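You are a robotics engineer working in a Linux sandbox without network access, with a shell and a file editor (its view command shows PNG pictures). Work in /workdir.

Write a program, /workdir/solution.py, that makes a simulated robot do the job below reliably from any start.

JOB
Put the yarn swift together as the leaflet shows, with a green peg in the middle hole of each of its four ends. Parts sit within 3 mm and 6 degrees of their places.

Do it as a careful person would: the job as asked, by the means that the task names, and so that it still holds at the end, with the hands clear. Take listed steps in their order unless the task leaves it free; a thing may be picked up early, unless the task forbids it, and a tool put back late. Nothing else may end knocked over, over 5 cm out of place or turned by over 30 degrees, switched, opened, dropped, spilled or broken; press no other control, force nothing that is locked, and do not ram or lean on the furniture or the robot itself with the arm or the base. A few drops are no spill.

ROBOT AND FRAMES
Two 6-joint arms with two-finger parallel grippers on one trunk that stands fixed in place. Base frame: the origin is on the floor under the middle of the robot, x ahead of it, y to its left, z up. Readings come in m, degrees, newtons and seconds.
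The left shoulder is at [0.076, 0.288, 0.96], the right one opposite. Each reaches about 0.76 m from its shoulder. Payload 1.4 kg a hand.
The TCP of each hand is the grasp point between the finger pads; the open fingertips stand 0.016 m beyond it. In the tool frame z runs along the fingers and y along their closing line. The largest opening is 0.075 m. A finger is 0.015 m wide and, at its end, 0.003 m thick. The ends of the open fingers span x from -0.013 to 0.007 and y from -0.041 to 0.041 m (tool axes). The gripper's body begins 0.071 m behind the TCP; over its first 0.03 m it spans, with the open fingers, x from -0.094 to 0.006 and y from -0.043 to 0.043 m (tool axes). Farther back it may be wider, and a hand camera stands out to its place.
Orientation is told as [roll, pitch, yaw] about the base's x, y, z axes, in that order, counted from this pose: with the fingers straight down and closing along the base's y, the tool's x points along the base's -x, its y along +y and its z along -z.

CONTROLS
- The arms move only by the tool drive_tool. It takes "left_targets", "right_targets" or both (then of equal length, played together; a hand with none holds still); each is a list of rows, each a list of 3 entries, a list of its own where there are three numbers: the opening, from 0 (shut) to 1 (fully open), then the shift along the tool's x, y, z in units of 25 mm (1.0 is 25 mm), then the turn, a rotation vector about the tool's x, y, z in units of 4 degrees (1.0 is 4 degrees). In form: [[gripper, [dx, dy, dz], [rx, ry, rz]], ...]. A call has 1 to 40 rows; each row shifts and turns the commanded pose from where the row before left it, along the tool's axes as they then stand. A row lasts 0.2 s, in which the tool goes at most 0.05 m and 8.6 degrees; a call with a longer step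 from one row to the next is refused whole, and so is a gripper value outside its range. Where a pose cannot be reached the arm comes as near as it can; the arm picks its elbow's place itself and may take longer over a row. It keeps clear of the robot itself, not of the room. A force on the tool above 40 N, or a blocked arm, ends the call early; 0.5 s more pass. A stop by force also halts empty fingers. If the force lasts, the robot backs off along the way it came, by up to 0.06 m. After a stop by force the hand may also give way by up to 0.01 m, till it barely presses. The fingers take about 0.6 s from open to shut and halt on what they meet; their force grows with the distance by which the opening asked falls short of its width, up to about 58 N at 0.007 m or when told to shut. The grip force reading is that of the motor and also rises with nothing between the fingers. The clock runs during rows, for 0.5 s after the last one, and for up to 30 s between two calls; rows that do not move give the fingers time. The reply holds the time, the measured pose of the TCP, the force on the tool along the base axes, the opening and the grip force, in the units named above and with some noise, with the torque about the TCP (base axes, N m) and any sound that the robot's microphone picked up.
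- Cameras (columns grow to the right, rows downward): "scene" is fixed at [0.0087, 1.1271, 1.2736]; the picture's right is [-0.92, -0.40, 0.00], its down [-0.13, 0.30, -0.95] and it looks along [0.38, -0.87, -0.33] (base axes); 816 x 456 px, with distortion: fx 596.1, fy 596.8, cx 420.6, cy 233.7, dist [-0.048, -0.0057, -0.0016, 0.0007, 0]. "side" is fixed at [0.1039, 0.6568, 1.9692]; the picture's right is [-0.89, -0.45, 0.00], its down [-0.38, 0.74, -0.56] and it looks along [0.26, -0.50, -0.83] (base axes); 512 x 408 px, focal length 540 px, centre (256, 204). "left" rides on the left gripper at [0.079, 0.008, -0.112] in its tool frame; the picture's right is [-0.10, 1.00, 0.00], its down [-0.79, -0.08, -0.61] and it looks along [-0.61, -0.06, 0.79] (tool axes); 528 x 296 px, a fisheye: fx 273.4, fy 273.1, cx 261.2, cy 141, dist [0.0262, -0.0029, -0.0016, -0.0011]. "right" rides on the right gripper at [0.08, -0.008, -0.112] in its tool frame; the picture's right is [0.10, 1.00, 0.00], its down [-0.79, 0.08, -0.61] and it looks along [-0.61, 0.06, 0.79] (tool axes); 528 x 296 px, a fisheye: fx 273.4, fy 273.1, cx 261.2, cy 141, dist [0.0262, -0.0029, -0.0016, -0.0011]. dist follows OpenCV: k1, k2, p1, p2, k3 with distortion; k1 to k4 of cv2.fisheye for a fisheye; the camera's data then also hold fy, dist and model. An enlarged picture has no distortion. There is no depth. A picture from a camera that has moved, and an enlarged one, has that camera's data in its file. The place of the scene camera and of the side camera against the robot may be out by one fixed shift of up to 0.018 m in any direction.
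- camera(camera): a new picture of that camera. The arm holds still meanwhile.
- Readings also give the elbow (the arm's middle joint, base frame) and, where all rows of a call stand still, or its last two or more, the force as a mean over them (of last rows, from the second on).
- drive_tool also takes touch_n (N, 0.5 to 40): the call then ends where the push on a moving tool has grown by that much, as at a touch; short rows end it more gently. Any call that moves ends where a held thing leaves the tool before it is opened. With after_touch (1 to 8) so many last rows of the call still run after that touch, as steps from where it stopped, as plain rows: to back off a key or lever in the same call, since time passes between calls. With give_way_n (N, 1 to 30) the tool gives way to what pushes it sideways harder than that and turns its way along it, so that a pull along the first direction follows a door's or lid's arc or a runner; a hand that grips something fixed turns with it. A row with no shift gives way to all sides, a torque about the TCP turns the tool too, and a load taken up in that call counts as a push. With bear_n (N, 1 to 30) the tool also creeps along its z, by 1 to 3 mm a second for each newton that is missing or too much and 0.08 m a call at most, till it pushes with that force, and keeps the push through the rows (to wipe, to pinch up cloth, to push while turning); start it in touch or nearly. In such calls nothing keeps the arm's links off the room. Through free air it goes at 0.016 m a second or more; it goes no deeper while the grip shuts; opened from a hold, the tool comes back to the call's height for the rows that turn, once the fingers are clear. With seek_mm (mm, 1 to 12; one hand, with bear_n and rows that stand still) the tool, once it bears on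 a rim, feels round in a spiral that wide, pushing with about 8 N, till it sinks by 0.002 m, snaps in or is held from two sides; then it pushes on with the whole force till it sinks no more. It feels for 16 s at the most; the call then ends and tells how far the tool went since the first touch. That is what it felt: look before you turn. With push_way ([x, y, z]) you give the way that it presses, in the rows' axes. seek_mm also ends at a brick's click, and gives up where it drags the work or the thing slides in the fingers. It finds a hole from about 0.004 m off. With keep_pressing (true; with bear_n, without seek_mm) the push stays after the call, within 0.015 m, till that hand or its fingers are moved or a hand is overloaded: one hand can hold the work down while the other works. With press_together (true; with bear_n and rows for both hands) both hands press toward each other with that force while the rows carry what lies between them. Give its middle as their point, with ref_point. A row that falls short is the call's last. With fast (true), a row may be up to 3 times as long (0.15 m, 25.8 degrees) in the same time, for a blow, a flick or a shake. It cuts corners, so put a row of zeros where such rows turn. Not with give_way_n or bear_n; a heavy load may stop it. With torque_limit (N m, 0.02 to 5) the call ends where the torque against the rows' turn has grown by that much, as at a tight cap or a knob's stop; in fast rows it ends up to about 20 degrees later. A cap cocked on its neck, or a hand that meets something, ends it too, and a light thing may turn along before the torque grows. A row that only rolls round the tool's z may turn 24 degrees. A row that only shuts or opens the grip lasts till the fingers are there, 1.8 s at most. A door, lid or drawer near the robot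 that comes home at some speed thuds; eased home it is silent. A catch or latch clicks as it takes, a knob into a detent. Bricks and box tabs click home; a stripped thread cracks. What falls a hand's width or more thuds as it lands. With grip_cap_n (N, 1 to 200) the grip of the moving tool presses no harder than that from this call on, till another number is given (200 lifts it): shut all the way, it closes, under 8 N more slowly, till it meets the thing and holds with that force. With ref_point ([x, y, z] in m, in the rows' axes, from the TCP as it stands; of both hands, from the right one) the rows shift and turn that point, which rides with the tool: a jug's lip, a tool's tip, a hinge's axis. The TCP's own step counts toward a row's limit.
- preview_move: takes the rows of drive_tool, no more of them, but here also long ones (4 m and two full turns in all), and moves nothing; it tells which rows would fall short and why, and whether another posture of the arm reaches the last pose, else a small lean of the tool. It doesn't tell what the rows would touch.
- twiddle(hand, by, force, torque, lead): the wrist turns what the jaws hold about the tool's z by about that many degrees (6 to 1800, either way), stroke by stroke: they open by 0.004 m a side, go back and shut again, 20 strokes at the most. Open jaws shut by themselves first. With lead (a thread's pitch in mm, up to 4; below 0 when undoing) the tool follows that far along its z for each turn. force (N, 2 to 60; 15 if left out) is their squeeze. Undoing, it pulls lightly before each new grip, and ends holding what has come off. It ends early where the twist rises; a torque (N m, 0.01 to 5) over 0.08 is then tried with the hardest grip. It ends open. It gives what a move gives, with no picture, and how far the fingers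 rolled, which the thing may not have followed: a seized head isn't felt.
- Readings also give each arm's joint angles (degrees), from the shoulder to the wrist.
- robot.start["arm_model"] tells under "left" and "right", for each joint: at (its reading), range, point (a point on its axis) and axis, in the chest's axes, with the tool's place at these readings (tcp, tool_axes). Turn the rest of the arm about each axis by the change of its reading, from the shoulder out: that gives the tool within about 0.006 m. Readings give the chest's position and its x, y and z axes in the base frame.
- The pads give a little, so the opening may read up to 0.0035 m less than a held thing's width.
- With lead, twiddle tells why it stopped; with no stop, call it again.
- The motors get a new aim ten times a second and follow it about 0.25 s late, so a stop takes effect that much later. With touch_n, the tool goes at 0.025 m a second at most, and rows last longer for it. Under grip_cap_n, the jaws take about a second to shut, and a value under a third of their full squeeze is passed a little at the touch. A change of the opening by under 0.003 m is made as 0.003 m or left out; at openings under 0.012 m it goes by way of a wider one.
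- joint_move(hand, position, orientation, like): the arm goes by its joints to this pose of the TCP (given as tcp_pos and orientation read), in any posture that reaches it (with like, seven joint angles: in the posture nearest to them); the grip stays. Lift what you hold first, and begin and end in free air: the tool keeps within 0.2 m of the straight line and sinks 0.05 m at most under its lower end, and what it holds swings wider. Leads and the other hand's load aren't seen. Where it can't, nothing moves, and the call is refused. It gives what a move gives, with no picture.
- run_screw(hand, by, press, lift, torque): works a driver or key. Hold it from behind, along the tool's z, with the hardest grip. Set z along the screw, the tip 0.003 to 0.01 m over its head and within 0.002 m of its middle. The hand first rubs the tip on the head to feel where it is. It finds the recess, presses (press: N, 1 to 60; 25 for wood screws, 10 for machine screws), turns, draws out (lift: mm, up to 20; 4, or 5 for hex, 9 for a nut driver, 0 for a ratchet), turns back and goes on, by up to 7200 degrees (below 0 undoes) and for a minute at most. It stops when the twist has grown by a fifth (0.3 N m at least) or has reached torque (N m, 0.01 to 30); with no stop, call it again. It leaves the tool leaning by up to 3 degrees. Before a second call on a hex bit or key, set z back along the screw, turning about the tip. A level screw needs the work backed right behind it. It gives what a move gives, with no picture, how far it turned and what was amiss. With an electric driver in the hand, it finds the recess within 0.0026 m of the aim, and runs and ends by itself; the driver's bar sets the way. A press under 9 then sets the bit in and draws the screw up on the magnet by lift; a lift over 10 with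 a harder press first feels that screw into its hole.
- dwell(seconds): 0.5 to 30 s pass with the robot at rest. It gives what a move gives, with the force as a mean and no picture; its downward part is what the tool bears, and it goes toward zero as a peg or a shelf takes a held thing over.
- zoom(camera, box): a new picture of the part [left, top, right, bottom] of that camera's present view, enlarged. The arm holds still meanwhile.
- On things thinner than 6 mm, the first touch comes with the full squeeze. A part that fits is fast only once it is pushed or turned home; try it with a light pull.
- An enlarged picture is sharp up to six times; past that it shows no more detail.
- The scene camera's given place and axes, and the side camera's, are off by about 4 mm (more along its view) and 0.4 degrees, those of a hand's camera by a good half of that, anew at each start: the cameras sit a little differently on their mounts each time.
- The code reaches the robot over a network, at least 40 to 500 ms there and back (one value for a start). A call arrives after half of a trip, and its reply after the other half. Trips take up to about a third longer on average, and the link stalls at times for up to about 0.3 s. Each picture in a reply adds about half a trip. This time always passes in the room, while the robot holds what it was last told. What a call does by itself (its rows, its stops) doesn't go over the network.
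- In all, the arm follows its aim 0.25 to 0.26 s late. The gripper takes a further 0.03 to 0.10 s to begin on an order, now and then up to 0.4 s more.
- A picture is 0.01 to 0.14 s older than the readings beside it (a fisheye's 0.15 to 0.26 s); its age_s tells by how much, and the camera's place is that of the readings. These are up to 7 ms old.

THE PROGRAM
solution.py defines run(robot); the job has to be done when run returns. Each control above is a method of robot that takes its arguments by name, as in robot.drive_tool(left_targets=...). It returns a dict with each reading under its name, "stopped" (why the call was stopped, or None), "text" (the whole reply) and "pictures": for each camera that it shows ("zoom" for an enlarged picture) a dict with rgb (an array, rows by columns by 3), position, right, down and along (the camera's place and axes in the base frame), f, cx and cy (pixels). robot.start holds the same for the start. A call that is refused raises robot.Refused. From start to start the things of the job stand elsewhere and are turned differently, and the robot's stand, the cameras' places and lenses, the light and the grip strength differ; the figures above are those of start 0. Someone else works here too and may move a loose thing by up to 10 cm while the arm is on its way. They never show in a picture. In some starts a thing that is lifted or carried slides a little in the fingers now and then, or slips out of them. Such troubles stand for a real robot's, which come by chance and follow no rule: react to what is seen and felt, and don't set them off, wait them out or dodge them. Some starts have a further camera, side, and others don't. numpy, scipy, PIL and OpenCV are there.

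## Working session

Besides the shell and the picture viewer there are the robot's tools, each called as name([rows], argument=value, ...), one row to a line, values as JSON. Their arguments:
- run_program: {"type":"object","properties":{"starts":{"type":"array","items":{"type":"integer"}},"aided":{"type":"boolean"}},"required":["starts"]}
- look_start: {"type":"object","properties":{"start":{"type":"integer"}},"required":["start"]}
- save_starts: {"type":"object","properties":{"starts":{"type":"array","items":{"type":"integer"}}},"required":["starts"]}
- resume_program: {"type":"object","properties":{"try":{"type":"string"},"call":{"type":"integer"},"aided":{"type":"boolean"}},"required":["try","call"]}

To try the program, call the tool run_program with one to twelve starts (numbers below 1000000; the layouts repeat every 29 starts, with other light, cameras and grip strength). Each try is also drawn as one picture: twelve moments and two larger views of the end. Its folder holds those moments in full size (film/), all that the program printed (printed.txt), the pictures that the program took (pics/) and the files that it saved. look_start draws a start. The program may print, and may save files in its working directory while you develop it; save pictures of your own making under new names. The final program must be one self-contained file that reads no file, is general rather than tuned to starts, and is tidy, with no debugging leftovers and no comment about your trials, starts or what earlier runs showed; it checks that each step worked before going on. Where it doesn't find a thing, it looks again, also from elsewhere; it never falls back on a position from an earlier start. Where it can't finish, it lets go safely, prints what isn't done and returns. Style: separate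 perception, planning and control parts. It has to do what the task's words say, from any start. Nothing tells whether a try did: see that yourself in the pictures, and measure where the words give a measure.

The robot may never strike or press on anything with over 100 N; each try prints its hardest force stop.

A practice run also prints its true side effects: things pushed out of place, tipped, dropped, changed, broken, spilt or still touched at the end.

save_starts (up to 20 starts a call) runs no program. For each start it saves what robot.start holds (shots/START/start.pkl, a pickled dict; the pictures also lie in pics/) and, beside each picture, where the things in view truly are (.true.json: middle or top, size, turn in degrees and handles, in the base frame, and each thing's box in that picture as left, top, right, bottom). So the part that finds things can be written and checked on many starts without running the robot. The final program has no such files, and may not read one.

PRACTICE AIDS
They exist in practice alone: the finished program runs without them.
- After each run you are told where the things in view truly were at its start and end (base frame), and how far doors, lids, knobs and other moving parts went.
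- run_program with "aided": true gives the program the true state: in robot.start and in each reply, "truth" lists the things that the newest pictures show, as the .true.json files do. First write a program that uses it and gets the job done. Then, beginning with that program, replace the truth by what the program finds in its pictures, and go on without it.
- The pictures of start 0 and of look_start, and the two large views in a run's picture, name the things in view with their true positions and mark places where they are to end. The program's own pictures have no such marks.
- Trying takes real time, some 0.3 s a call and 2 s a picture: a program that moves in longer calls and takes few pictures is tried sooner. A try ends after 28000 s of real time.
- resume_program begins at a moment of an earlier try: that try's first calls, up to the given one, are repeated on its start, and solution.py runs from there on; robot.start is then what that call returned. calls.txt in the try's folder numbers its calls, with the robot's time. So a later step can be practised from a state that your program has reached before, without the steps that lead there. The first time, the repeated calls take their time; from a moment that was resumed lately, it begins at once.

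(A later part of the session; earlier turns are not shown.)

```bash
cd /workdir && for s in 14 34 38; do echo "== $s"; grep -n -B12 -m1 "meet the other" runs/040_start$s/trace.txt | cut -c1-170; done
```

```text
== 14
378-       [ 0.        ,  1.        ,  0.        ,  0.        ],
379-       [-0.66913061,  0.        , -0.74314483,  0.05023597],
380-       [ 0.        ,  0.        ,  0.        ,  1.        ]]), width=0.0158, opening=0.04, depth=0.05, cost=7.290000000000001, fine=True), spin=285, seat_spin=285, co
381-     jaw 40 -> 39.7
382-  #380 l p399 p499 up96 lo99 W[1 0]
383-     nudge err[0.6 -0.0 -0.2] lag[-0.6 -1.1 0.2] F[-3 1 -1] w39.7
384-  #382 l p497 lo98 W[2 -0]
385-     nudge err[1.0 0.9 2.9] lag[0.1 -0.2 1.0] F[-0 1 1] w39.7
386-  #384 l p499 lo99 W[1 0]
387-     nudge err[1.4 -1.2 0.9] lag[0.1 -0.8 -1.4] F[1 -1 -1] w39.7
388-  #386 l p499 lo99 W[1 -1]
389-     jaw 0 -> 14.5
390:   !! 388 right hand out of reach, approached as far as the arm can: row 16 (row 16: the arm would meet the other arm; short by 0.012 m and 2.0 degrees)
== 34
381-       [ 0.        ,  1.        ,  0.        ,  0.        ],
382-       [-0.66913061,  0.        , -0.74314483,  0.05023597],
383-       [ 0.        ,  0.        ,  0.        ,  1.        ]]), width=0.0158, opening=0.04, depth=0.05, cost=7.290000000000001, fine=True), spin=285, seat_spin=285, co
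384-     jaw 40 -> 40.5
385-  #384 l p299 ft69 lo99 up99 W[2 -2] spin2.3
386-     nudge err[-0.8 1.1 -1.4] lag[0.5 0.6 0.9] F[-1 1 -0] w40.5
387-  #386 l p299 lo99 W[3 -3] spin2.4
388-     nudge err[2.3 -1.6 3.3] lag[3.2 -0.6 4.8] F[1 -0 -0] w40.5
389-  #388 l p299 lo99 W[1 -3] spin2.5
390-     nudge err[0.4 0.4 0.0] lag[2.3 1.4 2.4] F[2 -2 -0] w40.5
391-  #390 l p299 lo99 W[2 -3] spin2.5
392-     jaw 0 -> 14.7
393:   !! 392 right hand out of reach, approached as far as the arm can: row 18 (row 18: the arm would meet the other arm; short by 0.007 m and 1.0 degrees)
== 38
324-  #324 r p296 W[-1 -1] h9.6 m[152.4 -300.5] l0.7 t0.0 above12.0
325-   > steady first peg Transfer(arm=<<run_path>.ArmModel object at 0x7f7d3e667230>, grip=Grip(tool=array([[-0.81915204,  0.        ,  0.57357644,  0.        ],
326-       [ 0.        ,  1.        ,  0.        ,  0.        ],
327-       [-0.57357644,  0.        , -0.81915204,  0.05097431],
328-       [ 0.        ,  0.        ,  0.        ,  1.        ]]), width=0.0158, opening=0.04, depth=0.05, cost=4.0, fine=True), spin=270, seat_spin=270, cost=np.float64(
329-     jaw 40 -> 39.7
330-  #327 l p199 p489 lo98 up99 W[-2 -1]
331-     nudge err[-1.5 -0.7 -4.5] lag[0.5 -1.5 1.6] F[-1 -0 0] w39.7
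332-  #329 l p199 up99 W[-1 -2]
333-     nudge err[1.5 0.3 1.3] lag[1.8 0.0 0.7] F[-0 -0 1] w39.7
334-  #331 l p191 up99 W[-1 -1]
335-     jaw 0 -> 14.7
336:   !! 333 right hand out of reach, approached as far as the arm can: row 18 (row 18: the arm would meet the other arm; short by 0.004 m and 1.0 degrees)
```

```bash
cd /workdir; wc -l src/*.py dev/z_debug.py; cat src/e_job.py
```

```text
   432 src/a_geometry.py
   773 src/b_perception.py
   310 src/c_planning.py
   137 src/d_control.py
   593 src/e_job.py
    99 dev/z_debug.py
  2344 total
SURVEY_POINTS = [(0.45, 0.3), (0.45, 0.03), (0.58, 0.32), (0.72, 0.4), (0.6, 0.05), (0.36, 0.28), (0.33, 0.03)]


class Unfinished(Exception):
    """The job cannot be taken any further."""


@dataclass
class Load:
    """What the working hand holds."""
    name: str
    plan: Transfer
    pose: np.ndarray    # in the tool frame
    origin: np.ndarray  # the tool's pose when it took the part


class Workplace:
    """The two hands, what they know of the table, and their ways of moving and looking about."""

    def __init__(self, robot):
        self.hands = {side: Hand(robot, side) for side in SIDES}
        self.arms = [hand.arm for hand in self.hands.values()]
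        self.scene = Scene()
        self.reckoning = Reckoning(self.arms, self.scene)
        self.hand = None    # the hand at work; the other one waits aside
        self.helper = None  # or steadies the swift
        self.load = None

    def travel(self, goal):
        hand, load, points = self.hand, self.load, np.zeros((0, 3))
        if load:
            points = carry(load.pose, self.scene.things[load.name].shape.edges["point"][::3])
        hand.move(*plan_route(hand.arm, hand.pose, goal, hand.opening, points, self.scene.obstacles(load and load.name)))

    def park(self):
        if self.hand:
            self.travel(rest_pose(self.hand.side))
        self.hand = None

    def dismiss_helper(self):
        helper, self.helper, self.scene.helper = self.helper, None, []
        if helper:
            helper.set_opening(0.04)
            helper.move(raised(helper.pose, 0.09), pace=0.012)
            helper.move(rest_pose(helper.side))

    def use(self, side):
        if self.hand is not self.hands[side]:
            self.park()
            self.hand = self.hands[side]
        return self.hand

    def look(self, view=WIDE_VIEW, unsure=(), missing=(), swift_lost=False, far=False):
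        """Takes a picture, updates the scene and the arms' models; returns the names seen.

        Unless it looks far, it leaves out distant things that were once seen from nearer.
        """
        scene, hand, load = self.scene, self.hand, self.load
        picture = hand.picture(self.reckoning, view)
        if load:
            shape = scene.things[load.name].shape
            doubt = spread((0.4, 1), 0.5, (0.7, 1.5), 0.7 if shape.boxes else 0.01)
            scene.things[load.name] = Item(shape, picture.tool @ load.pose, doubt, True, inverse(load.pose)[:3, 3])
        sighting = Sighting(picture, scene)
        if swift_lost:
            sighting.find_swift()
        new = [name for name in missing if sighting.discover(name)]
        scene.things.update(sighting.items)
        limit = FARTHEST_VIEW if far else 0.55
        near = [name for name, item in scene.things.items() if name not in BOARDS and not item.held
                and picture.remoteness(item.place) < max(limit, 1.2 * item.remoteness)]
        guesses = {name: scene.expected(name) for name in scene.things if name in new + near or load and name == load.name}
        for name in unsure:
            guess = scene.expected(name)
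            guesses[name] = replace(guess, spread=spread(3, 3, 3, 3 if guess.shape.boxes else 0.01))
        for name in [*new, *unsure]:
            if name not in scene.built:
                self.reckoning.forget(name)
        sighting.confirm(guesses, unsure)
        self.reckoning.learn(hand.arm, hand.read, sighting.picture.tool, sighting.items, guesses)
        motion = hand.pose @ inverse(sighting.picture.tool)
        scene.update({name: item.moved(motion) for name, item in sighting.items.items()}, unsure)
        if load and load.name in sighting.items:
            load.pose = inverse(hand.pose) @ scene.things[load.name].pose
        return set(sighting.items)

    def missing(self):
        return [name for name in SHAPES if name not in self.scene.things]

    def survey(self, least=0):
        """Looks the table over with both hands until every thing is found."""
        views = itertools.product((0, 35, -35), SURVEY_POINTS, ("right", "left"))
        for count, (swing, (x, y), side) in enumerate(views):
            if count >= least and not self.missing():
                return
            hand = self.use(side)
            self.travel(overview(hand.arm, (x, y * SIDES[side]), swing))
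            self.look(missing=self.missing(), far=True)
        raise Unfinished("could not find the " + ", ".join(self.missing()))

    def lose(self, name, place):
        self.scene.built.pop(name, None)
        self.scene.things.pop(name)
        self.scene.lost[name] = place

    def search(self, name):
        """Looks for a thing that is no longer where it was: nearby first, then all over."""
        for swing in (0, 40, -40):
            self.travel(overview(self.hand.arm, self.scene.lost[name], swing))
            if name in self.look(missing=[name], far=True):
                return
        self.survey()

    def views_of_swift(self, unsure=()):
        """Looks at the swift from side after side, even if it was shifted or its arms have spun; yields the names seen."""
        scene = self.scene
        wanted = [name for name in (*FEET, *ARMS) if name in scene.built and name not in unsure]
        for swing in (0, 35, -35, 65, -65):
            self.travel(overview(self.hand.arm, scene.swift[:3, 3], swing))
            for swift_lost in (False, True):
                before = scene.swift, scene.spin
                seen = self.look(unsure=unsure, swift_lost=swift_lost, far=True)
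                if wanted[-1] in seen and len(seen & set(wanted)) >= min(2, len(wanted)):
                    yield seen
                    break
                scene.swift, scene.spin = before
                scene.arrange(scene.built)

    def search_swift(self):
        if not any(self.views_of_swift()):
            raise Unfinished("could not find the swift")


# ======================================================================================
# The job
# ======================================================================================

@dataclass(eq=False)
class Step:
    """A part and where it belongs."""
    name: str
    place: np.ndarray   # the part's final pose, in the frame of its host
    host: str           # the part that it goes into; None for the swift's axis or the table
    gate: float         # its height over that place where it meets the pin or the hole
    opposite: str = None    # the peg at the other end of the same arm


@dataclass
class Misfit:
    """How a part stands to its seat."""
    height: float
    miss: np.ndarray    # of its leading end from the seat's axis, along the room's x and y
    lean: float
    twist: float

    @classmethod
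    def of(cls, item, seat):
        local = inverse(seat) @ item.pose
        end = carry(local, (0, 0, -TENON_LENGTH * (item.shape is PEG))) * (1, 1, 0)
        return cls(local[2, 3], (seat[:3, :3] @ end)[:2], lean_of(local),
                   abs(wrap(yaw_of(local), 180)) if item.shape.boxes else 0.0)


class Builder(Workplace):
    """Takes the parts one by one and fits them."""

    def seat(self, step):
        """The part's place on its host as that was last seen."""
        return (self.scene.things[step.host].pose if step.host else self.scene.swift) @ step.place

    @staticmethod
    def hosts(step):
        """The parts that show where the seat is."""
        return {step.host} if step.host else set(FEET)

    def level_seat(self, step, turned=0.0):
        """The part's place with the swift at rest, and its arms turned on by this much."""
        swift = self.scene.swift
        rest = self.scene.place_of(step.host) if step.host else swift
        return swift @ turn("z", turned) @ inverse(swift) @ rest @ step.place

    def seats(self, step):
        """Where the hand has to bring the part: a peg also turns the arms back square."""
        return [self.level_seat(step, turned) for turned in (0.0, -self.scene.spin)[:1 + (step.name in PEGS)]]

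    def steadied(self, step, takes):
        """The plans of both hands for a peg whose arm can be held by the peg at its other end, or None."""
        scene = self.scene
        if step.opposite not in scene.built:
            return None
        return plan_steadied(self.arms, takes, self.level_seat(step), scene.things[step.opposite],
                             scene.besides(step.name, step.opposite))

    def tool_at(self, seat, height):
        """The tool pose that holds the load this high over the seat."""
        return raised(seat, height) @ turn("z", self.load.plan.seat_spin) @ inverse(self.load.pose)

    # ---- taking and letting go

    def spot_again(self, name):
        """Makes sure that a thing is still where the hand is going."""
        if name not in self.look():
            self.hand.move(raised(self.hand.pose, 0.03))
            self.lose(name, self.scene.things[name].place)
            raise Mishap(f"the {name} is not where it was")

    def reach_for(self, name, plan):
        """Brings the open fingers round the part, looking before every step."""
        hand, grip, things = self.use(plan.arm.side), plan.grip, self.scene.things
        things[name] = replace(things[name], pose=things[name].pose @ turn("z", plan.spin))
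        clear, lined_up = grip.depth + 0.012, False
        hand.set_opening(grip.opening)
        self.travel(raised(things[name].pose @ grip.tool, clear + 0.04))
        for count in range(16):
            if lined_up:
                self.look()     # from this low the part may be hard to make out
            else:
                self.spot_again(name)
            grasp = things[name].pose @ grip.tool
            off = (hand.pose - grasp)[:3, 3]
            aside, angle = np.hypot(*off[:2]), apart(hand.pose, grasp)[1]
            if np.linalg.norm(off) < 0.0018 + 0.0002 * count and angle < 2 + 0.1 * count:
                return
            if aside > 0.015 and off[2] < clear - 0.005:
                hand.nudge(raised(hand.pose, clear - off[2]))
            lined_up = off[2] < clear + 0.01 and aside < 0.0045 and angle < 4
            hand.nudge(raised(grasp, 0.0 if lined_up else clear))
        raise Mishap(f"the hand did not get to the {name}")

    def take(self, name, plan, lift=True):
        self.reach_for(name, plan)
        hand, scene = self.hand, self.scene
        item = scene.things[name]
        load = Load(name, plan, inverse(hand.pose) @ item.pose, hand.pose)
        hand.set_opening(0.0)
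        if abs(hand.opening - plan.grip.width) > 0.005:
            hand.set_opening(plan.grip.opening)
            raise Mishap(f"the fingers did not close on the {name}")
        self.load = load
        if item.shape is SEATED_PEG:
            scene.things[name] = replace(item, shape=PEG)
            if item.place[2] < TABLE + SOCKET_TOP + 0.005:
                scene.sockets.append(Item(SOCKET, item.pose))
        if lift:
            hand.move(raised(hand.pose, 0.04), pace=0.008)
        if name in self.watch_load():
            offset = carry(load.pose, plan.grip.tool[:3, 3])[1]
            hand.recentre(offset)
            load.pose = shift(y=-offset) @ load.pose

    def holds(self):
        return self.hand.opening > self.load.plan.grip.width - 0.008

    def watch_load(self, view=WIDE_VIEW):
        """Looks at the held part and what is around it; returns the names seen."""
        if not self.holds():
            raise Mishap(f"the {self.load.name} has slipped out")
        return self.look(view)

    def let_go(self):
        hand, name, grip, things = self.hand, self.load.name, self.load.plan.grip, self.scene.things
        shape, pose = things[name].shape, hand.pose @ self.load.pose
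        things[name] = Item(SEATED_PEG if shape is PEG and lean_of(pose) < 45 else shape, pose)
        self.load = None
        hand.set_opening(grip.opening)
        hand.move(raised(hand.pose, grip.depth + 0.04), pace=0.012)

    def set_down(self, place):
        """Sets the held part on the table, lets go of it and sees where it has come to rest."""
        name = self.load.name
        self.travel(self.tool_at(place, 0.03))
        for _ in range(6):
            self.watch_load()
            height = self.scene.things[name].place[2] - place[2, 3]
            if height < 0.0015:
                break
            self.hand.nudge(self.tool_at(place, 0.004 if height > 0.015 else -0.002))
        self.let_go()
        if name not in self.look(unsure=[name]):
            self.lose(name, place[:3, 3])

    def drag(self, name, plan):
        """Draws a flat part nearer with the shut fingertips."""
        hand, things = self.use(plan.arm.side), self.scene.things

        def touch(height):
            return shift(*things[name].place + height * UP) @ plan.tool

        hand.set_opening(0.0)
        self.travel(touch(0.06))
        for height in (0.02, 0.006, 0.005):
            self.look()
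            hand.nudge(touch(height))
        hand.nudge(touch(-0.007))
        hand.nudge(shift(*plan.way) @ touch(-0.007), touching=True)
        hand.move(raised(hand.pose, 0.05), pace=0.012)
        hand.set_opening(FULL_OPENING)
        self.lose(name, things[name].place + plan.way)

    def fetch(self, step):
        """Takes a part for fitting or, if it lies badly for that, brings it to lie better."""
        name, scene, seats, started = step.name, self.scene, self.seats(step), self.is_started(step)
        plans = not started and self.steadied(step, list(ways_to_take(self.arms, scene.things[name], scene.besides(name))))
        plan = plans[0] if plans else plan_transfer(self.arms, scene.things[name], seats, scene.besides(name))
        if not started and (not plan or plan.cost > CLASH):
            relay = plan_relay(self.arms, scene, name, seats)
            if relay:
                self.take(name, relay[1])
                return self.set_down(relay[0])
        if plan:
            return self.take(name, plan, lift=not started)
        drag = plan_drag(self.arms, scene, name)
        if not drag:
            raise Unfinished(f"the {name} is out of reach")
        self.drag(name, drag)

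    # ---- fitting

    def measure(self, step, close=True):
        """The held part's misfit, from one picture that shows both the part and its seat."""
        view = WIDE_VIEW
        if close and step.name in PEGS:
            around = carry(self.seat(step), corners((-0.04, -0.04, 0), (0.04, 0.04, 0)))
            view = self.hand.view_of(np.r_[around, carry(self.hand.pose @ self.load.pose, [(0, 0, PEG_LENGTH + 0.005)])])
        for view in (view, WIDE_VIEW):
            seen = self.watch_load(view)
            if step.name in seen and seen & self.hosts(step):
                return Misfit.of(self.scene.things[step.name], self.seat(step))
        if step.name in seen:
            raise SwiftLost("the swift is not where it was")
        raise Mishap(f"the {step.name} cannot be made out between the fingers")

    def steady(self, name, plan):
        """Has the other hand hold a seated peg.

        An arm tips at a light touch, and as it springs back it shakes the loose pegs out.
        """
        worker, load = self.hand, self.load
        self.hand = self.helper = self.hands[plan.arm.side]
        self.load = None
        try:
            self.reach_for(name, plan)
            self.helper.set_opening(0.0)
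            self.scene.helper = [Item(HAND, self.helper.pose)]
        finally:
            self.hand, self.load = worker, load

    def approach(self, step):
        """Brings the held part near its seat, to where the camera has a free view of the pin or hole."""
        load, scene = self.load, self.scene
        shape = scene.things[step.name].shape
        plans = self.steadied(step, [replace(load.plan, cost=0.0)])
        if plans:
            load.plan = plans[0]
            self.steady(step.opposite, plans[1])
        else:
            load.plan.seat_spin = best_spin(self.hand.arm, self.seats(step), load.plan.grip, grips_for(shape)[1],
                                            scene.besides(step.name))[1]
        if step.name in PEGS:
            self.travel(self.tool_at(self.level_seat(step), step.gate + PEG_LENGTH + 0.015))
            return self.measure(step, close=False)
        poses = [self.tool_at(self.seat(step), step.gate + 0.025) @ shift(y=aside)
                 for aside in ((0.04, -0.04) if step.gate else (0.0,))]
        self.travel(max(poses, key=lambda pose: min(self.hand.arm.margin(pose), 1000 * nearest_gap(
            carry(pose @ load.pose, shape.edges["point"]), scene.besides(step.name, *BOARDS, *scene.built)))))
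        return self.measure(step)

    def hover(self, step, aim, misfit):
        """Brings the held part to rest just over its gate, with its leading end at the aim."""
        for count in range(20):
            height = misfit.height - step.gate
            off = np.linalg.norm(misfit.miss - aim)
            if 0.0015 < height < 0.007 and off < 0.0006 + 0.0001 * count and max(misfit.lean, misfit.twist) < 1.5:
                return
            goal = max(0.0045, 0.25 * height, min(0.012, 0.5 * off))
            self.hand.nudge(shift(*aim) @ self.tool_at(self.level_seat(step), step.gate + goal), pace=0.013)
            misfit = self.measure(step)
        raise Mishap(f"the hand did not come to rest over the {step.name}'s place")

    def dive(self, step, aim):
        """Lowers the hovering part and coaxes it down the bevel; returns how it stands then."""
        push, goal, touching, stalled, last = aim, -0.004, False, 0, np.inf
        for _ in range(8):
            self.hand.nudge(shift(*push) @ self.tool_at(self.seat(step), step.gate + goal), pace=0.015, touching=touching)
            if stalled:
                self.hand.stir(0.001 + 0.0015 * stalled)
            misfit = self.measure(step)
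            height, off = misfit.height - step.gate, misfit.miss - aim
            touching, on_flat = height < 0.0012, height > -0.0005
            stalled, last = (stalled + 1) * (touching and height > last - 0.0003), height
            if height < -0.0055 or on_flat and (stalled or np.linalg.norm(off) > 0.002) or stalled > 2:
                break
            push, goal = (push - off, height - 0.005) if touching else (aim, -0.004)
        return misfit

    def thread(self, step, misfit):
        """Gets the held part started on the pin or in its hole."""
        aim = np.zeros(2)
        for _ in range(10):
            self.hover(step, aim, misfit)
            misfit = self.dive(step, aim)
            height, off = misfit.height - step.gate, np.linalg.norm(misfit.miss)
            if height < -0.0055:
                return
            if -0.0005 < height < 0.0012:   # on the flat, so it is farther off than the bevel is wide
                aim = 0.7 * aim - 0.6 * unit(misfit.miss) * max(0.0, PIN_BEVEL + 0.0005 - off)
            self.hand.nudge(raised(self.hand.pose, 0.009 - min(height, 0.0)), touching=height < 0.0012)
            misfit = self.measure(step)
        raise Unfinished(f"the {step.name} would not go in")

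    def sink(self, step):
        """Lowers the held part the rest of the way and presses it home."""
        height = Misfit.of(self.scene.things[step.name], self.seat(step)).height
        for _ in range(8):
            self.hand.nudge(self.tool_at(self.seat(step), max(height - 0.022, -0.003)), touching=True)
            if height < 0.019:
                self.hand.press(self.seat(step)[:3, 3], 3.5)
            height = self.measure(step).height
            if height < 0.002:
                return

    def plug_in(self, step):
        """Lowers a peg into an arm that is not held, by small steps, and turns the arms square with it."""
        scene, stalls = self.scene, 0
        for count in range(80):
            misfit = self.measure(step)
            above = Misfit.of(scene.things[step.name], self.level_seat(step)).height
            gap, tipped, askew = misfit.height - step.gate, misfit.height - above, scene.spin
            if misfit.height < 0.0022 and tipped < 0.0007 and abs(askew) < 1.5:
                return
            lined_up = np.linalg.norm(misfit.miss) < (0.0007 + 0.00002 * count if gap > 0.0005 else 0.0015)
            stalls = (stalls + 1) * (tipped > 0.0009 and misfit.height > 0.0022)
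            if gap > 0.0035 or gap > -0.0004 and not (lined_up and misfit.lean < 2):
                goal = step.gate + max(0.002, 0.25 * gap)
            elif stalls:
                goal = above if tipped < 0.002 else misfit.height - 0.0008
            elif gap > -0.002:
                goal = min(above, step.gate) - 0.0011
            else:
                goal = max(0.001, above - 0.003)
            wiggle = (-1)**stalls * min(0.0005 * max(stalls - 1, 0), 0.002)
            seat = self.level_seat(step, -np.clip(askew, -5, 5) * (gap < -0.006)) @ shift(wiggle)
            self.hand.nudge(self.tool_at(seat, goal), pace=0.013 if gap > 0.0035 else 0.003)
        raise Unfinished(f"the {step.name} would not go in")

    def deliver(self, step):
        """Fits the held part, lets go of it and checks that it sits."""
        scene, name = self.scene, step.name
        if not step.gate:
            return self.set_down(self.seat(step))
        misfit = None if self.is_started(step) else self.approach(step)
        try:
            if name in PEGS and not self.helper:
                self.plug_in(step)
            else:
                if misfit:
                    self.thread(step, misfit)
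                self.sink(step)
        except Mishap:
            if not self.is_started(step):   # once it is in, pulling it out again could upset the swift
                raise
        self.let_go()
        scene.built[name] = scene.built.get(step.host, np.eye(4)) @ step.place
        self.dismiss_helper()
        self.inspect([step], self.look(unsure=[name]))

    def is_started(self, step):
        """Whether the part is on the pin or in its hole."""
        misfit = Misfit.of(self.scene.things[step.name], self.seat(step))
        return misfit.height < step.gate - 0.004 and misfit.height > -0.004 and np.linalg.norm(misfit.miss) < 0.005

    def sits(self, step):
        item, seat = self.scene.things[step.name], self.seat(step)
        misfit = Misfit.of(item, seat)
        if not step.gate:
            return abs(misfit.height) < 0.004 and np.linalg.norm(misfit.miss) < 0.01 and misfit.lean < 3
        off, sight = item.place - seat[:3, 3], unit(item.place - (self.hand.pose @ self.hand.mount)[:3, 3])
        return np.linalg.norm(off - 0.5 * (off @ sight) * sight) < 0.0027 and misfit.lean < 4.5

    def inspect(self, steps, seen=frozenset()):
        """Looks at parts that should be in place, unless they were just seen there; strikes off those that are not."""
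        scene, astray = self.scene, {}

        def unproven(steps, seen):
            shown = [step for step in steps if step.name in seen and seen & self.hosts(step) - {step.name}]
            astray.update({step.name: scene.things[step.name] for step in shown})
            return [step for step in steps if step not in shown or not self.sits(step)]

        steps = unproven(steps, seen)
        if steps:
            self.hand.wait(3.0)
            for seen in itertools.islice(self.views_of_swift(unsure=[step.name for step in steps]), 3):
                steps = unproven(steps, seen)
                if not steps:
                    break
        for step in steps:
            self.lose(step.name, scene.things[step.name].place)
            if step.name in astray:
                scene.things[step.name] = astray[step.name]

    def recover(self):
        """After a mishap: notes a part that has left the fingers, and gets the hand clear."""
        hand, load = self.hand, self.load
        if load and not self.holds():
            self.load = None
            self.lose(load.name, (hand.pose @ load.pose)[:3, 3])
            hand.set_opening(load.plan.grip.opening)
        hand.move(raised(hand.pose, max(0.0, TABLE + 0.16 - hand.pose[2, 3])), pace=0.012)
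        self.dismiss_helper()

    def perform(self, step):
        """Goes on with a part from however things stand, until it is in its place."""
        name, scene, swift_lost = step.name, self.scene, False
        for _ in range(12):
            try:
                if swift_lost:
                    self.search_swift()
                    swift_lost = False
                if not self.load:
                    if name in self.missing():
                        self.search(name)
                    if name in scene.built or not step.gate and self.sits(step):
                        return
                    self.fetch(step)
                if self.load:
                    self.deliver(step)
            except Mishap as mishap:
                print(f"Trying again: {mishap}.")
                swift_lost |= isinstance(mishap, SwiftLost)
                self.recover()
        raise Unfinished(f"the {name} does not sit in its place")

    # ---- the leaflet's steps

    def peg_steps(self):
        """The pegs, nearest first, each with its hole."""
        scene = self.scene
        holes = [(shift(way * PEG_HOLE, 0, BAR_HEIGHT / 2), arm) for arm in ARMS for way in (-1, 1)]
        pegs = sorted(PEGS, key=lambda name: np.linalg.norm(scene.things[name].place - scene.swift[:3, 3]))
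        order = plan_pegs(self.arms, scene, pegs, [scene.place_of(arm) @ place for place, arm in holes])
        return [Step(name, *holes[k], TENON_LENGTH, pegs[order.index(k ^ 1)]) for name, k in zip(pegs, order)]

    def set_base(self):
        scene = self.scene
        scene.swift = plan_site(self.arms, scene)
        self.perform(Step("base", np.eye(4), None, 0.0))
        base = scene.things["base"]
        scene.swift = level(*base.place[:2], TABLE + BAR_HEIGHT / 2, yaw_of(base.pose))
        scene.built["base"] = np.eye(4)

    def build(self):
        scene = self.scene
        if not scene.built:
            for side in SIDES:
                self.use(side)
            self.survey(least=4)
            self.set_base()
        self.perform(Step("cross foot", turn("z", 90), None, PIN_TOP))
        self.perform(Step("disc", shift(z=DISC_SEAT), None, PIN_TOP - BAR_HEIGHT / 2))
        self.perform(Step("lower arm", shift(z=ARM_SEAT), None, PIN_TOP - ARM_SEAT + BAR_HEIGHT / 2))
        self.perform(Step("upper arm", turn("z", 90), "lower arm", PIN_TOP - ARM_SEAT))
        steps = self.steps = getattr(self, "steps", None) or self.peg_steps()
        for _ in range(6):
            for step in steps:
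                self.perform(step)
            self.inspect(steps)
            if abs(scene.spin) > 3:
                scene.built.pop(steps[-1].name, None)
            if all(name in scene.built for name in PEGS):
                return
        raise Unfinished("the pegs do not stay in their places")

    def withdraw(self):
        """Puts back whatever the hand still holds, and parks it."""
        if self.load:
            self.travel(raised(self.load.origin, 0.03))
            self.hand.nudge(self.load.origin)
            self.let_go()
        self.dismiss_helper()
        self.park()


def run(robot):
    builder = Builder(robot)
    try:
        builder.build()
        print("The yarn swift is together.")
    except (Unfinished, Mishap, robot.Refused) as reason:
        print(f"Not finished: {reason}.")
    try:
        builder.withdraw()
    except (Mishap, robot.Refused) as reason:
        print(f"The hands are not parked: {reason}.")
```

```bash
cd /workdir; cat src/c_planning.py
```

```text
# ======================================================================================
# Planning
# ======================================================================================

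SIDES = {"left": 1, "right": -1}
PEG_HOLE = HOLE_OFFSETS[1]
DISC_SEAT = (BAR_HEIGHT + DISC_HEIGHT) / 2
ARM_SEAT = BAR_HEIGHT + DISC_HEIGHT
CLASH = 100.0           # the cost from which on a plan may touch something on its way
SHIFTING_COST = 15.0    # what it takes to be worth moving the base before building on it


@dataclass
class Grip:
    """A way to hold a part."""
    tool: np.ndarray    # the tool's pose in the part's frame
    width: float
    opening: float      # of the fingers on the way to the part and away from it
    depth: float        # how far the fingertips reach down past the part's top
    cost: float
    fine: bool = True   # whether the part can be fitted in this grip, and not only be shifted


@dataclass
class Transfer:
    """How one hand takes a part, turned by spin about its axis, and sets it down again."""
    arm: ArmModel
    grip: Grip
    spin: float
    seat_spin: float
    cost: float


@dataclass
class Drag:
    """How one hand draws a part over the table with its shut fingertips."""
    arm: ArmModel
    tool: np.ndarray    # the tool's pose, from the part's place along the room's axes
    way: np.ndarray


def on_fingertips(tool):
    """The tool's pose, shifted so that the lowest corner of the fingertips is at the origin."""
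    z, rear, front, _ = FINGER_SECTIONS[0]
    return shift(*-min(carry(tool, [(rear, 0, z), (front, 0, z)]), key=lambda corner: corner[2])) @ tool


def grip_at(x, tip_height, tilt):
    """The tool pose whose lowest fingertip corner is at this height."""
    return shift(x, 0, tip_height + on_fingertips(pointing(tilt))[2, 3]) @ pointing(tilt)


def grips_for(shape):
    """The grips that suit a part, and the turns about its axis that leave it the same."""
    if shape is DISC:
        return [Grip(grip_at(-0.012 * np.sin(np.radians(tilt)) - 0.002, -0.0035, tilt), 2 * DISC_RADIUS, 0.066,
                     0.01, (tilt / 12)**2, fine=tilt < 30) for tilt in (5, 15, 22, 28, 35, 42, 47)], range(0, 360, 15)
    if shape is SEATED_PEG:
        return [Grip(grip_at(0.0, PEG_LENGTH - depth, tilt), 2 * PEG_RADIUS, 0.04, depth,
                     ((tilt - 15) / 10)**2 + 100 * (0.05 - depth))
                for tilt in (10, 20, 28, 35, 42) for depth in (0.05, 0.03)], range(0, 360, 15)
    if shape is PEG:    # lying; fingers that lean toward the tenon can stand it up
        return [Grip(inverse(LYING) @ grip_at(0.065, -0.0055, tilt), 2 * PEG_RADIUS, 0.036, 0.014,
                     abs(tilt + 32) / 10, fine=tilt < -20) for tilt in (-32, -25, -10, 5, 20, 35)], range(0, 360, 10)
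    return [Grip(grip_at(-offset, -0.0045, tilt), BAR_WIDTH, 0.052, 0.014,
                 ((tilt - 15) / 9)**2 + 700 * (offset - 0.048))
            for tilt in (5, 15, 25, 35) for offset in (0.048, 0.065)], (0, 180)


def reach_cost(margin):
    return np.where(margin > 2, np.maximum(38 - margin, 0)**2 / 30, np.inf)


def crowding_cost(tool, opening, things):
    """The cost of having the hand close to things; beyond CLASH if it would touch them."""
    fingers, body = (carry(tool, points) for points in gripper_points(opening))
    boards, others = ([item for item in things if (item.shape is BOARD) == flat] for flat in (True, False))
    floor = min(fingers[:, 2].min() - TABLE, nearest_gap(fingers, boards), body[:, 2].min() - TABLE, nearest_gap(body, boards))
    gap = min(nearest_gap(fingers, others), nearest_gap(body, others) - 0.005, 10 * floor)
    return 2000 * max(0.0, 0.012 - gap) if gap > 0 else CLASH - 5000 * gap


def spin_costs(arm, poses, grip, spins):
    """For each spin, what it costs the arm to have the tool at a part in all these poses; and the first tool pose."""
    tools = np.array([[pose @ turn("z", spin) @ grip.tool for spin in spins] for pose in poses])
    costs = reach_cost(np.minimum(arm.margin(tools), arm.margin(raised(tools, 0.05))).min(axis=0))
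    costs = costs + 0.02 * abs(arm.read_joints(tools[0])[0][:, 5])
    costs[tools[0, :, 2, 3] - abs(tools[0, :, 2, 1]) * grip.opening < TABLE] = np.inf
    return costs, tools[0]


def best_spin(arm, poses, grip, spins, things):
    """The cheapest way to have the tool at a part in the first pose, and go on to the others: cost and spin."""
    costs, tools = spin_costs(arm, poses, grip, spins)
    best = (np.inf, 0.0)
    for k in np.argsort(costs):
        if costs[k] < best[0]:
            best = min(best, (costs[k] + crowding_cost(tools[k], grip.opening, things), spins[k]))
    return best


def ways_to_take(arms, item, things, fitting=True):
    """The beginnings of transfers: for each hand and grip, the easiest way to take the item."""
    grips, spins = grips_for(item.shape)
    for arm, grip in itertools.product(arms, [grip for grip in grips if grip.fine or not fitting]):
        cost, spin = best_spin(arm, [item.pose], grip, spins, things)
        yield Transfer(arm, grip, spin, spin, cost + grip.cost)


def plan_transfer(arms, item, seats, things, fitting=True):
    """The easiest way for one hand to bring the item to the first seat and on to the others, or None."""
    best, limit = None, 2 * CLASH
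    for take in ways_to_take(arms, item, things, fitting):
        if take.cost < limit:
            cost, spin = best_spin(take.arm, seats, take.grip, grips_for(item.shape)[1], things)
            if take.cost + cost < limit:
                best = replace(take, seat_spin=spin, cost=take.cost + cost)
                limit = best.cost
    return best


def stances(arm, seat, grip, things, heights):
    """The easy ways to have the tool at a seated peg: cost, spin, and the room the arm takes at these heights over it."""
    spins = grips_for(SEATED_PEG)[1]
    return [(cost + crowding_cost(tool, grip.opening, things), spin,
             arm_balls(arm.side, np.array([raised(tool, height) for height in heights])))
            for spin, cost, tool in zip(spins, *spin_costs(arm, [seat], grip, spins)) if cost < reach_cost(12)]


def plan_steadied(arms, takes, seat, peg, things):
    """The easiest way to end one of these transfers at a seat while the other hand holds a seated peg.

    Returns the transfer, whose cost includes that of the hold, and the hold; or None.
    """
    best, limit = None, CLASH
    for worker, helper in itertools.permutations(arms):
        puts = [(replace(take, seat_spin=spin, cost=take.cost + cost), balls)
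                for take in takes if take.arm is worker and take.cost < CLASH
                for cost, spin, balls in stances(worker, seat, take.grip, things, (0.0, 0.06, 0.12))]
        holds = [(Transfer(helper, grip, spin, spin, 0.5 * (cost + grip.cost)), balls)
                 for grip in grips_for(SEATED_PEG)[0] if puts
                 for cost, spin, balls in stances(helper, peg.pose, grip, things, (0.0, 0.09))]
        for (put, its_balls), (hold, other_balls) in itertools.product(puts, holds):
            if put.cost + hold.cost < limit:
                gap = balls_gap(its_balls, other_balls)
                cost = put.cost + hold.cost + 1000 * max(0.0, 0.04 - gap)
                if gap > 0.012 and cost < limit:
                    best, limit = (replace(put, cost=cost), hold), cost
    return best


def plan_pegs(arms, scene, pegs, seats):
    """The order in which these pegs best go to the seats, of which the first and the last two share an arm.

    The first two pegs go into different arms, so that each can be held while its arm gets the other one.
    """
    @functools.cache
    def cost(seat, filled):
        peg, seated = scene.things[pegs[len(filled)]], {k: Item(SEATED_PEG, seats[k]) for k in filled}
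        opposite = seated.pop(seat ^ 1, None)
        things = scene.besides(*pegs[:len(filled) + 1]) + list(seated.values())
        if opposite:
            plans = plan_steadied(arms, list(ways_to_take(arms, peg, things)), seats[seat], opposite, things)
            return plans[0].cost if plans else 3 * CLASH
        transfer = plan_transfer(arms, peg, [seats[seat]], things)
        return transfer.cost if transfer else 3 * CLASH

    return min((order for order in itertools.permutations(range(4)) if order[0] ^ 1 != order[1]),
               key=lambda order: sum(cost(seat, frozenset(order[:k])) for k, seat in enumerate(order)))


def table_points(scene, inset, step):
    """Points that are surely well on the table: those within the span of the two boards."""
    rim = np.concatenate([carry(board.pose, board.shape.edges["point"]) for board in scene.boards()])
    span = cv2.convexHull(rim[:, :2].astype(np.float32))
    return [(x, y) for x in np.arange(0.3, 0.66, step) for y in np.arange(-0.27, 0.28, step)
            if cv2.pointPolygonTest(span, (x, y), True) > inset]


def plan_relay(arms, scene, name, seats):
    """A place from which the part can be taken for fitting, and the transfer to there; or None."""
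    item, things = scene.things[name], scene.besides(name)
    points = item.shape.edges["point"][::3]
    middle = shift(*np.mean(item.shape.bounds(), axis=0))
    attitude = (LYING if item.shape.colour == GREEN else np.eye(4)) @ inverse(middle)
    yaws, rest = range(0, 360, 360 if item.shape is DISC else 45), TABLE - carry(attitude, points)[:, 2].min()
    places = [level(x, y, rest, yaw) @ attitude for x, y in table_points(scene, 0.05, 0.04) for yaw in yaws]
    places = [place for place in places if nearest_gap(carry(place, points) * (1, 1, 0) + (TABLE + 0.003) * UP, things) > 0.02]
    if item.shape is PEG and lean_of(item.pose) > 86:
        places += [swayed((item.pose @ middle)[:3, 3], np.radians([0, 0, 0, 0, 0, yaw])) @ item.pose for yaw in yaws[1:]]
    onward = [plan_transfer(arms, replace(item, pose=place), seats, things) for place in places]
    best = (2 * CLASH, None)
    for cost, k in sorted((plan.cost, k) for k, plan in enumerate(onward) if plan and plan.cost < CLASH):
        transfer = cost < best[0] and plan_transfer(arms, item, [places[k]], things, fitting=False)
        if transfer and cost + transfer.cost < best[0]:
            best = cost + transfer.cost, (places[k], transfer)
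    return best[1]


def plan_drag(arms, scene, name):
    """How to draw a flat part that is too far off for a grip nearer to an arm, or None."""
    item, things = scene.things[name], scene.besides(name)
    arm = min(arms, key=lambda arm: np.linalg.norm(item.place - ARM_ROOT[arm.side]))
    away = (item.place - ARM_ROOT[arm.side]) * (1, 1, 0)
    bearing = np.degrees(np.arctan2(away[1], away[0]))
    rim = carry(raised(item.pose, 0.002), item.shape.edges["point"][::3])
    ways = [np.zeros(3)]
    for aside in (0, 20, -20, 40, -40, 60, -60):
        steps = -np.arange(0.005, 0.13, 0.005)[:, None] * turn("z", bearing + aside)[:3, 0]
        ways += itertools.takewhile(lambda way: nearest_gap(rim + way, things) > 0.002, steps)
    way = min(ways, key=lambda way: np.linalg.norm(away + way) + 0.1 * np.linalg.norm(way))
    touch = shift(*0.012 * unit(way)) @ level(0, 0, rim[:, 2].max() - 0.002 - item.place[2], bearing)

    def cost(tool):
        tools = [shift(*item.place + share * way) @ tool for share in (0, 1)]
        return sum(reach_cost(arm.margin(raised(pose, 0.02))) + crowding_cost(pose, 0.0, things) for pose in tools)

    tool = min((touch @ on_fingertips(pointing(tilt) @ turn("z", spin))
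                for tilt in range(40, 70, 4) for spin in (-90, -75, -60, 60, 75, 90)), key=cost)
    return Drag(arm, tool, way) if np.linalg.norm(way) > 0.01 and cost(tool) < CLASH else None


def footprint(half_length, step=0.02):
    """Points around a bar that lies along x."""
    xs = np.linspace(-half_length, half_length, round(2 * half_length / step) + 1)
    return np.array([(x, y, 0) for x in xs for y in (-BAR_WIDTH / 2, BAR_WIDTH / 2)])


def site_costs(sites, bar_arm, peg_arm, boards, loose):
    """What it would cost to build the swift with its base at each of these poses."""
    def cheapest(arm, seats, shape, spins):
        costs = [reach_cost(arm.margin(raised(seats @ turn("z", spin) @ grip.tool, 0.04))) + grip.cost
                 for grip in grips_for(shape)[0] for spin in spins]
        return np.min(costs, axis=0)

    costs = sum(2 * cheapest(bar_arm, sites @ level(0, 0, ARM_SEAT, yaw), FOOT, (0, 180)) for yaw in (0, 90))
    for yaw in range(0, 360, 90):
        holes = (sites @ turn("z", yaw) @ shift(PEG_HOLE, 0, ARM_SEAT + BAR_HEIGHT / 2))[:, :3, 3]
        away = holes - ARM_ROOT[peg_arm.side]
        seats = np.tile(np.eye(4), (len(sites), 1, 1))
        seats[:, :3, 3] = holes
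        seats[:, :3, :3] = Rotation.from_rotvec(np.outer(np.arctan2(away[:, 1], away[:, 0]), UP)).as_matrix()
        costs = costs + cheapest(peg_arm, seats, SEATED_PEG, (0,))
    bar = footprint(FOOT_LENGTH / 2)
    cross = np.r_[bar, carry(turn("z", 90), bar)]
    feet = (cross @ sites[:, :3, :3].transpose(0, 2, 1) + sites[:, None, :3, 3]).reshape(-1, 3)
    gaps = [np.ones(len(feet))]
    for item in boards + loose:
        feet[:, 2] = item.place[2] - 0.002 * (item.shape is BOARD)
        gaps.append(item.shape.distance(carry(inverse(item.pose), feet)) - 0.02 * (item.shape is DISC))
    gap = np.min(gaps, axis=0).reshape(len(sites), -1).min(axis=1)
    return costs + np.where(gap > 0.012, 1000 * np.maximum(0.03 - gap, 0), np.inf)


def plan_site(arms, scene):
    """Where to build: the base's own pose, or a pose between the boards that suits both arms."""
    base, boards = scene.things["base"], scene.boards()
    loose = scene.besides("base", *BOARDS)
    bar_arm, peg_arm = sorted(arms, key=lambda arm: -SIDES[arm.side] * scene.things["cross foot"].place[1])
    sites = np.array([level(x, y, TABLE + BAR_HEIGHT / 2, yaw)
                      for x, y in table_points(scene, 0.115, 0.015) for yaw in range(0, 180, 15)])
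    costs = site_costs(np.r_[base.pose[None], sites], bar_arm, peg_arm, boards, loose)
    outside = np.linalg.norm(sites[:, :3, 3] - base.place, axis=1).min() > 0.02
    best = (costs[0] + CLASH * outside, None)
    for k in np.argsort(costs[1:])[:40]:
        if costs[k + 1] + SHIFTING_COST < best[0]:
            transfer = plan_transfer(arms, base, [sites[k]], scene.besides("base"))
            if transfer:
                best = min(best, (costs[k + 1] + SHIFTING_COST + 0.2 * transfer.cost, k), key=lambda pair: pair[0])
    return base.pose if best[1] is None else sites[best[1]]


def rest_pose(side):
    return level(0.24, 0.34 * SIDES[side], TABLE + 0.28) @ pointing(10)


def overview(arm, point, swing=0.0):
    """A tool pose from which the hand's camera has the surroundings of the point in clear view."""
    away = np.subtract(point[:2], ARM_ROOT[arm.side][:2])
    target = level(*point[:2], TABLE + 0.04, np.degrees(np.arctan2(away[1], away[0])) + swing)
    poses = np.array([target @ pointing(tilt) @ turn("y", -sight) @ shift(z=-distance) @ turn("y", sight)
                      @ shift(*-CAMERA_PLACE) for distance in (0.45, 0.4, 0.35) for sight in (17, 11)
                      for tilt in (25, 20, 30, 15, 10, 38)])
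    poses = poses[poses[:, 2, 3] > TABLE + 0.19]
    return poses[np.argmax(np.minimum(arm.margin(poses), 11))]


def blend(side, start, end, shares):
    """Poses on the straight line between two, turning as the joints would."""
    first, last = joints_of(side, np.array([start, end]))[0]
    poses = [forward(side, first + share * (last - first)) for share in shares]
    return [rigid(pose[:3, :3], start[:3, 3] + share * (end - start)[:3, 3]) for pose, share in zip(poses, shares)]


def plan_route(arm, start, goal, opening, load, things):
    """Waypoints to the goal: straight if the way is free, else as little higher as needed."""
    points = np.concatenate([*gripper_points(opening), load])

    def gap(poses):
        return nearest_gap(np.concatenate([carry(pose, points) for pose in poses]), things)

    needed = min(0.018, 0.9 * gap([start]), 0.9 * gap([goal]))
    for lift in np.arange(0.0, 0.2, 0.02):
        height = min(start[2, 3], goal[2, 3]) + lift
        first, last = (raised(pose, max(0.0, height - pose[2, 3])) for pose in (start, goal))
        if gap(blend(arm.side, first, last, np.linspace(0, 1, 25))) >= needed:
            break
    return [first, last, goal]
```

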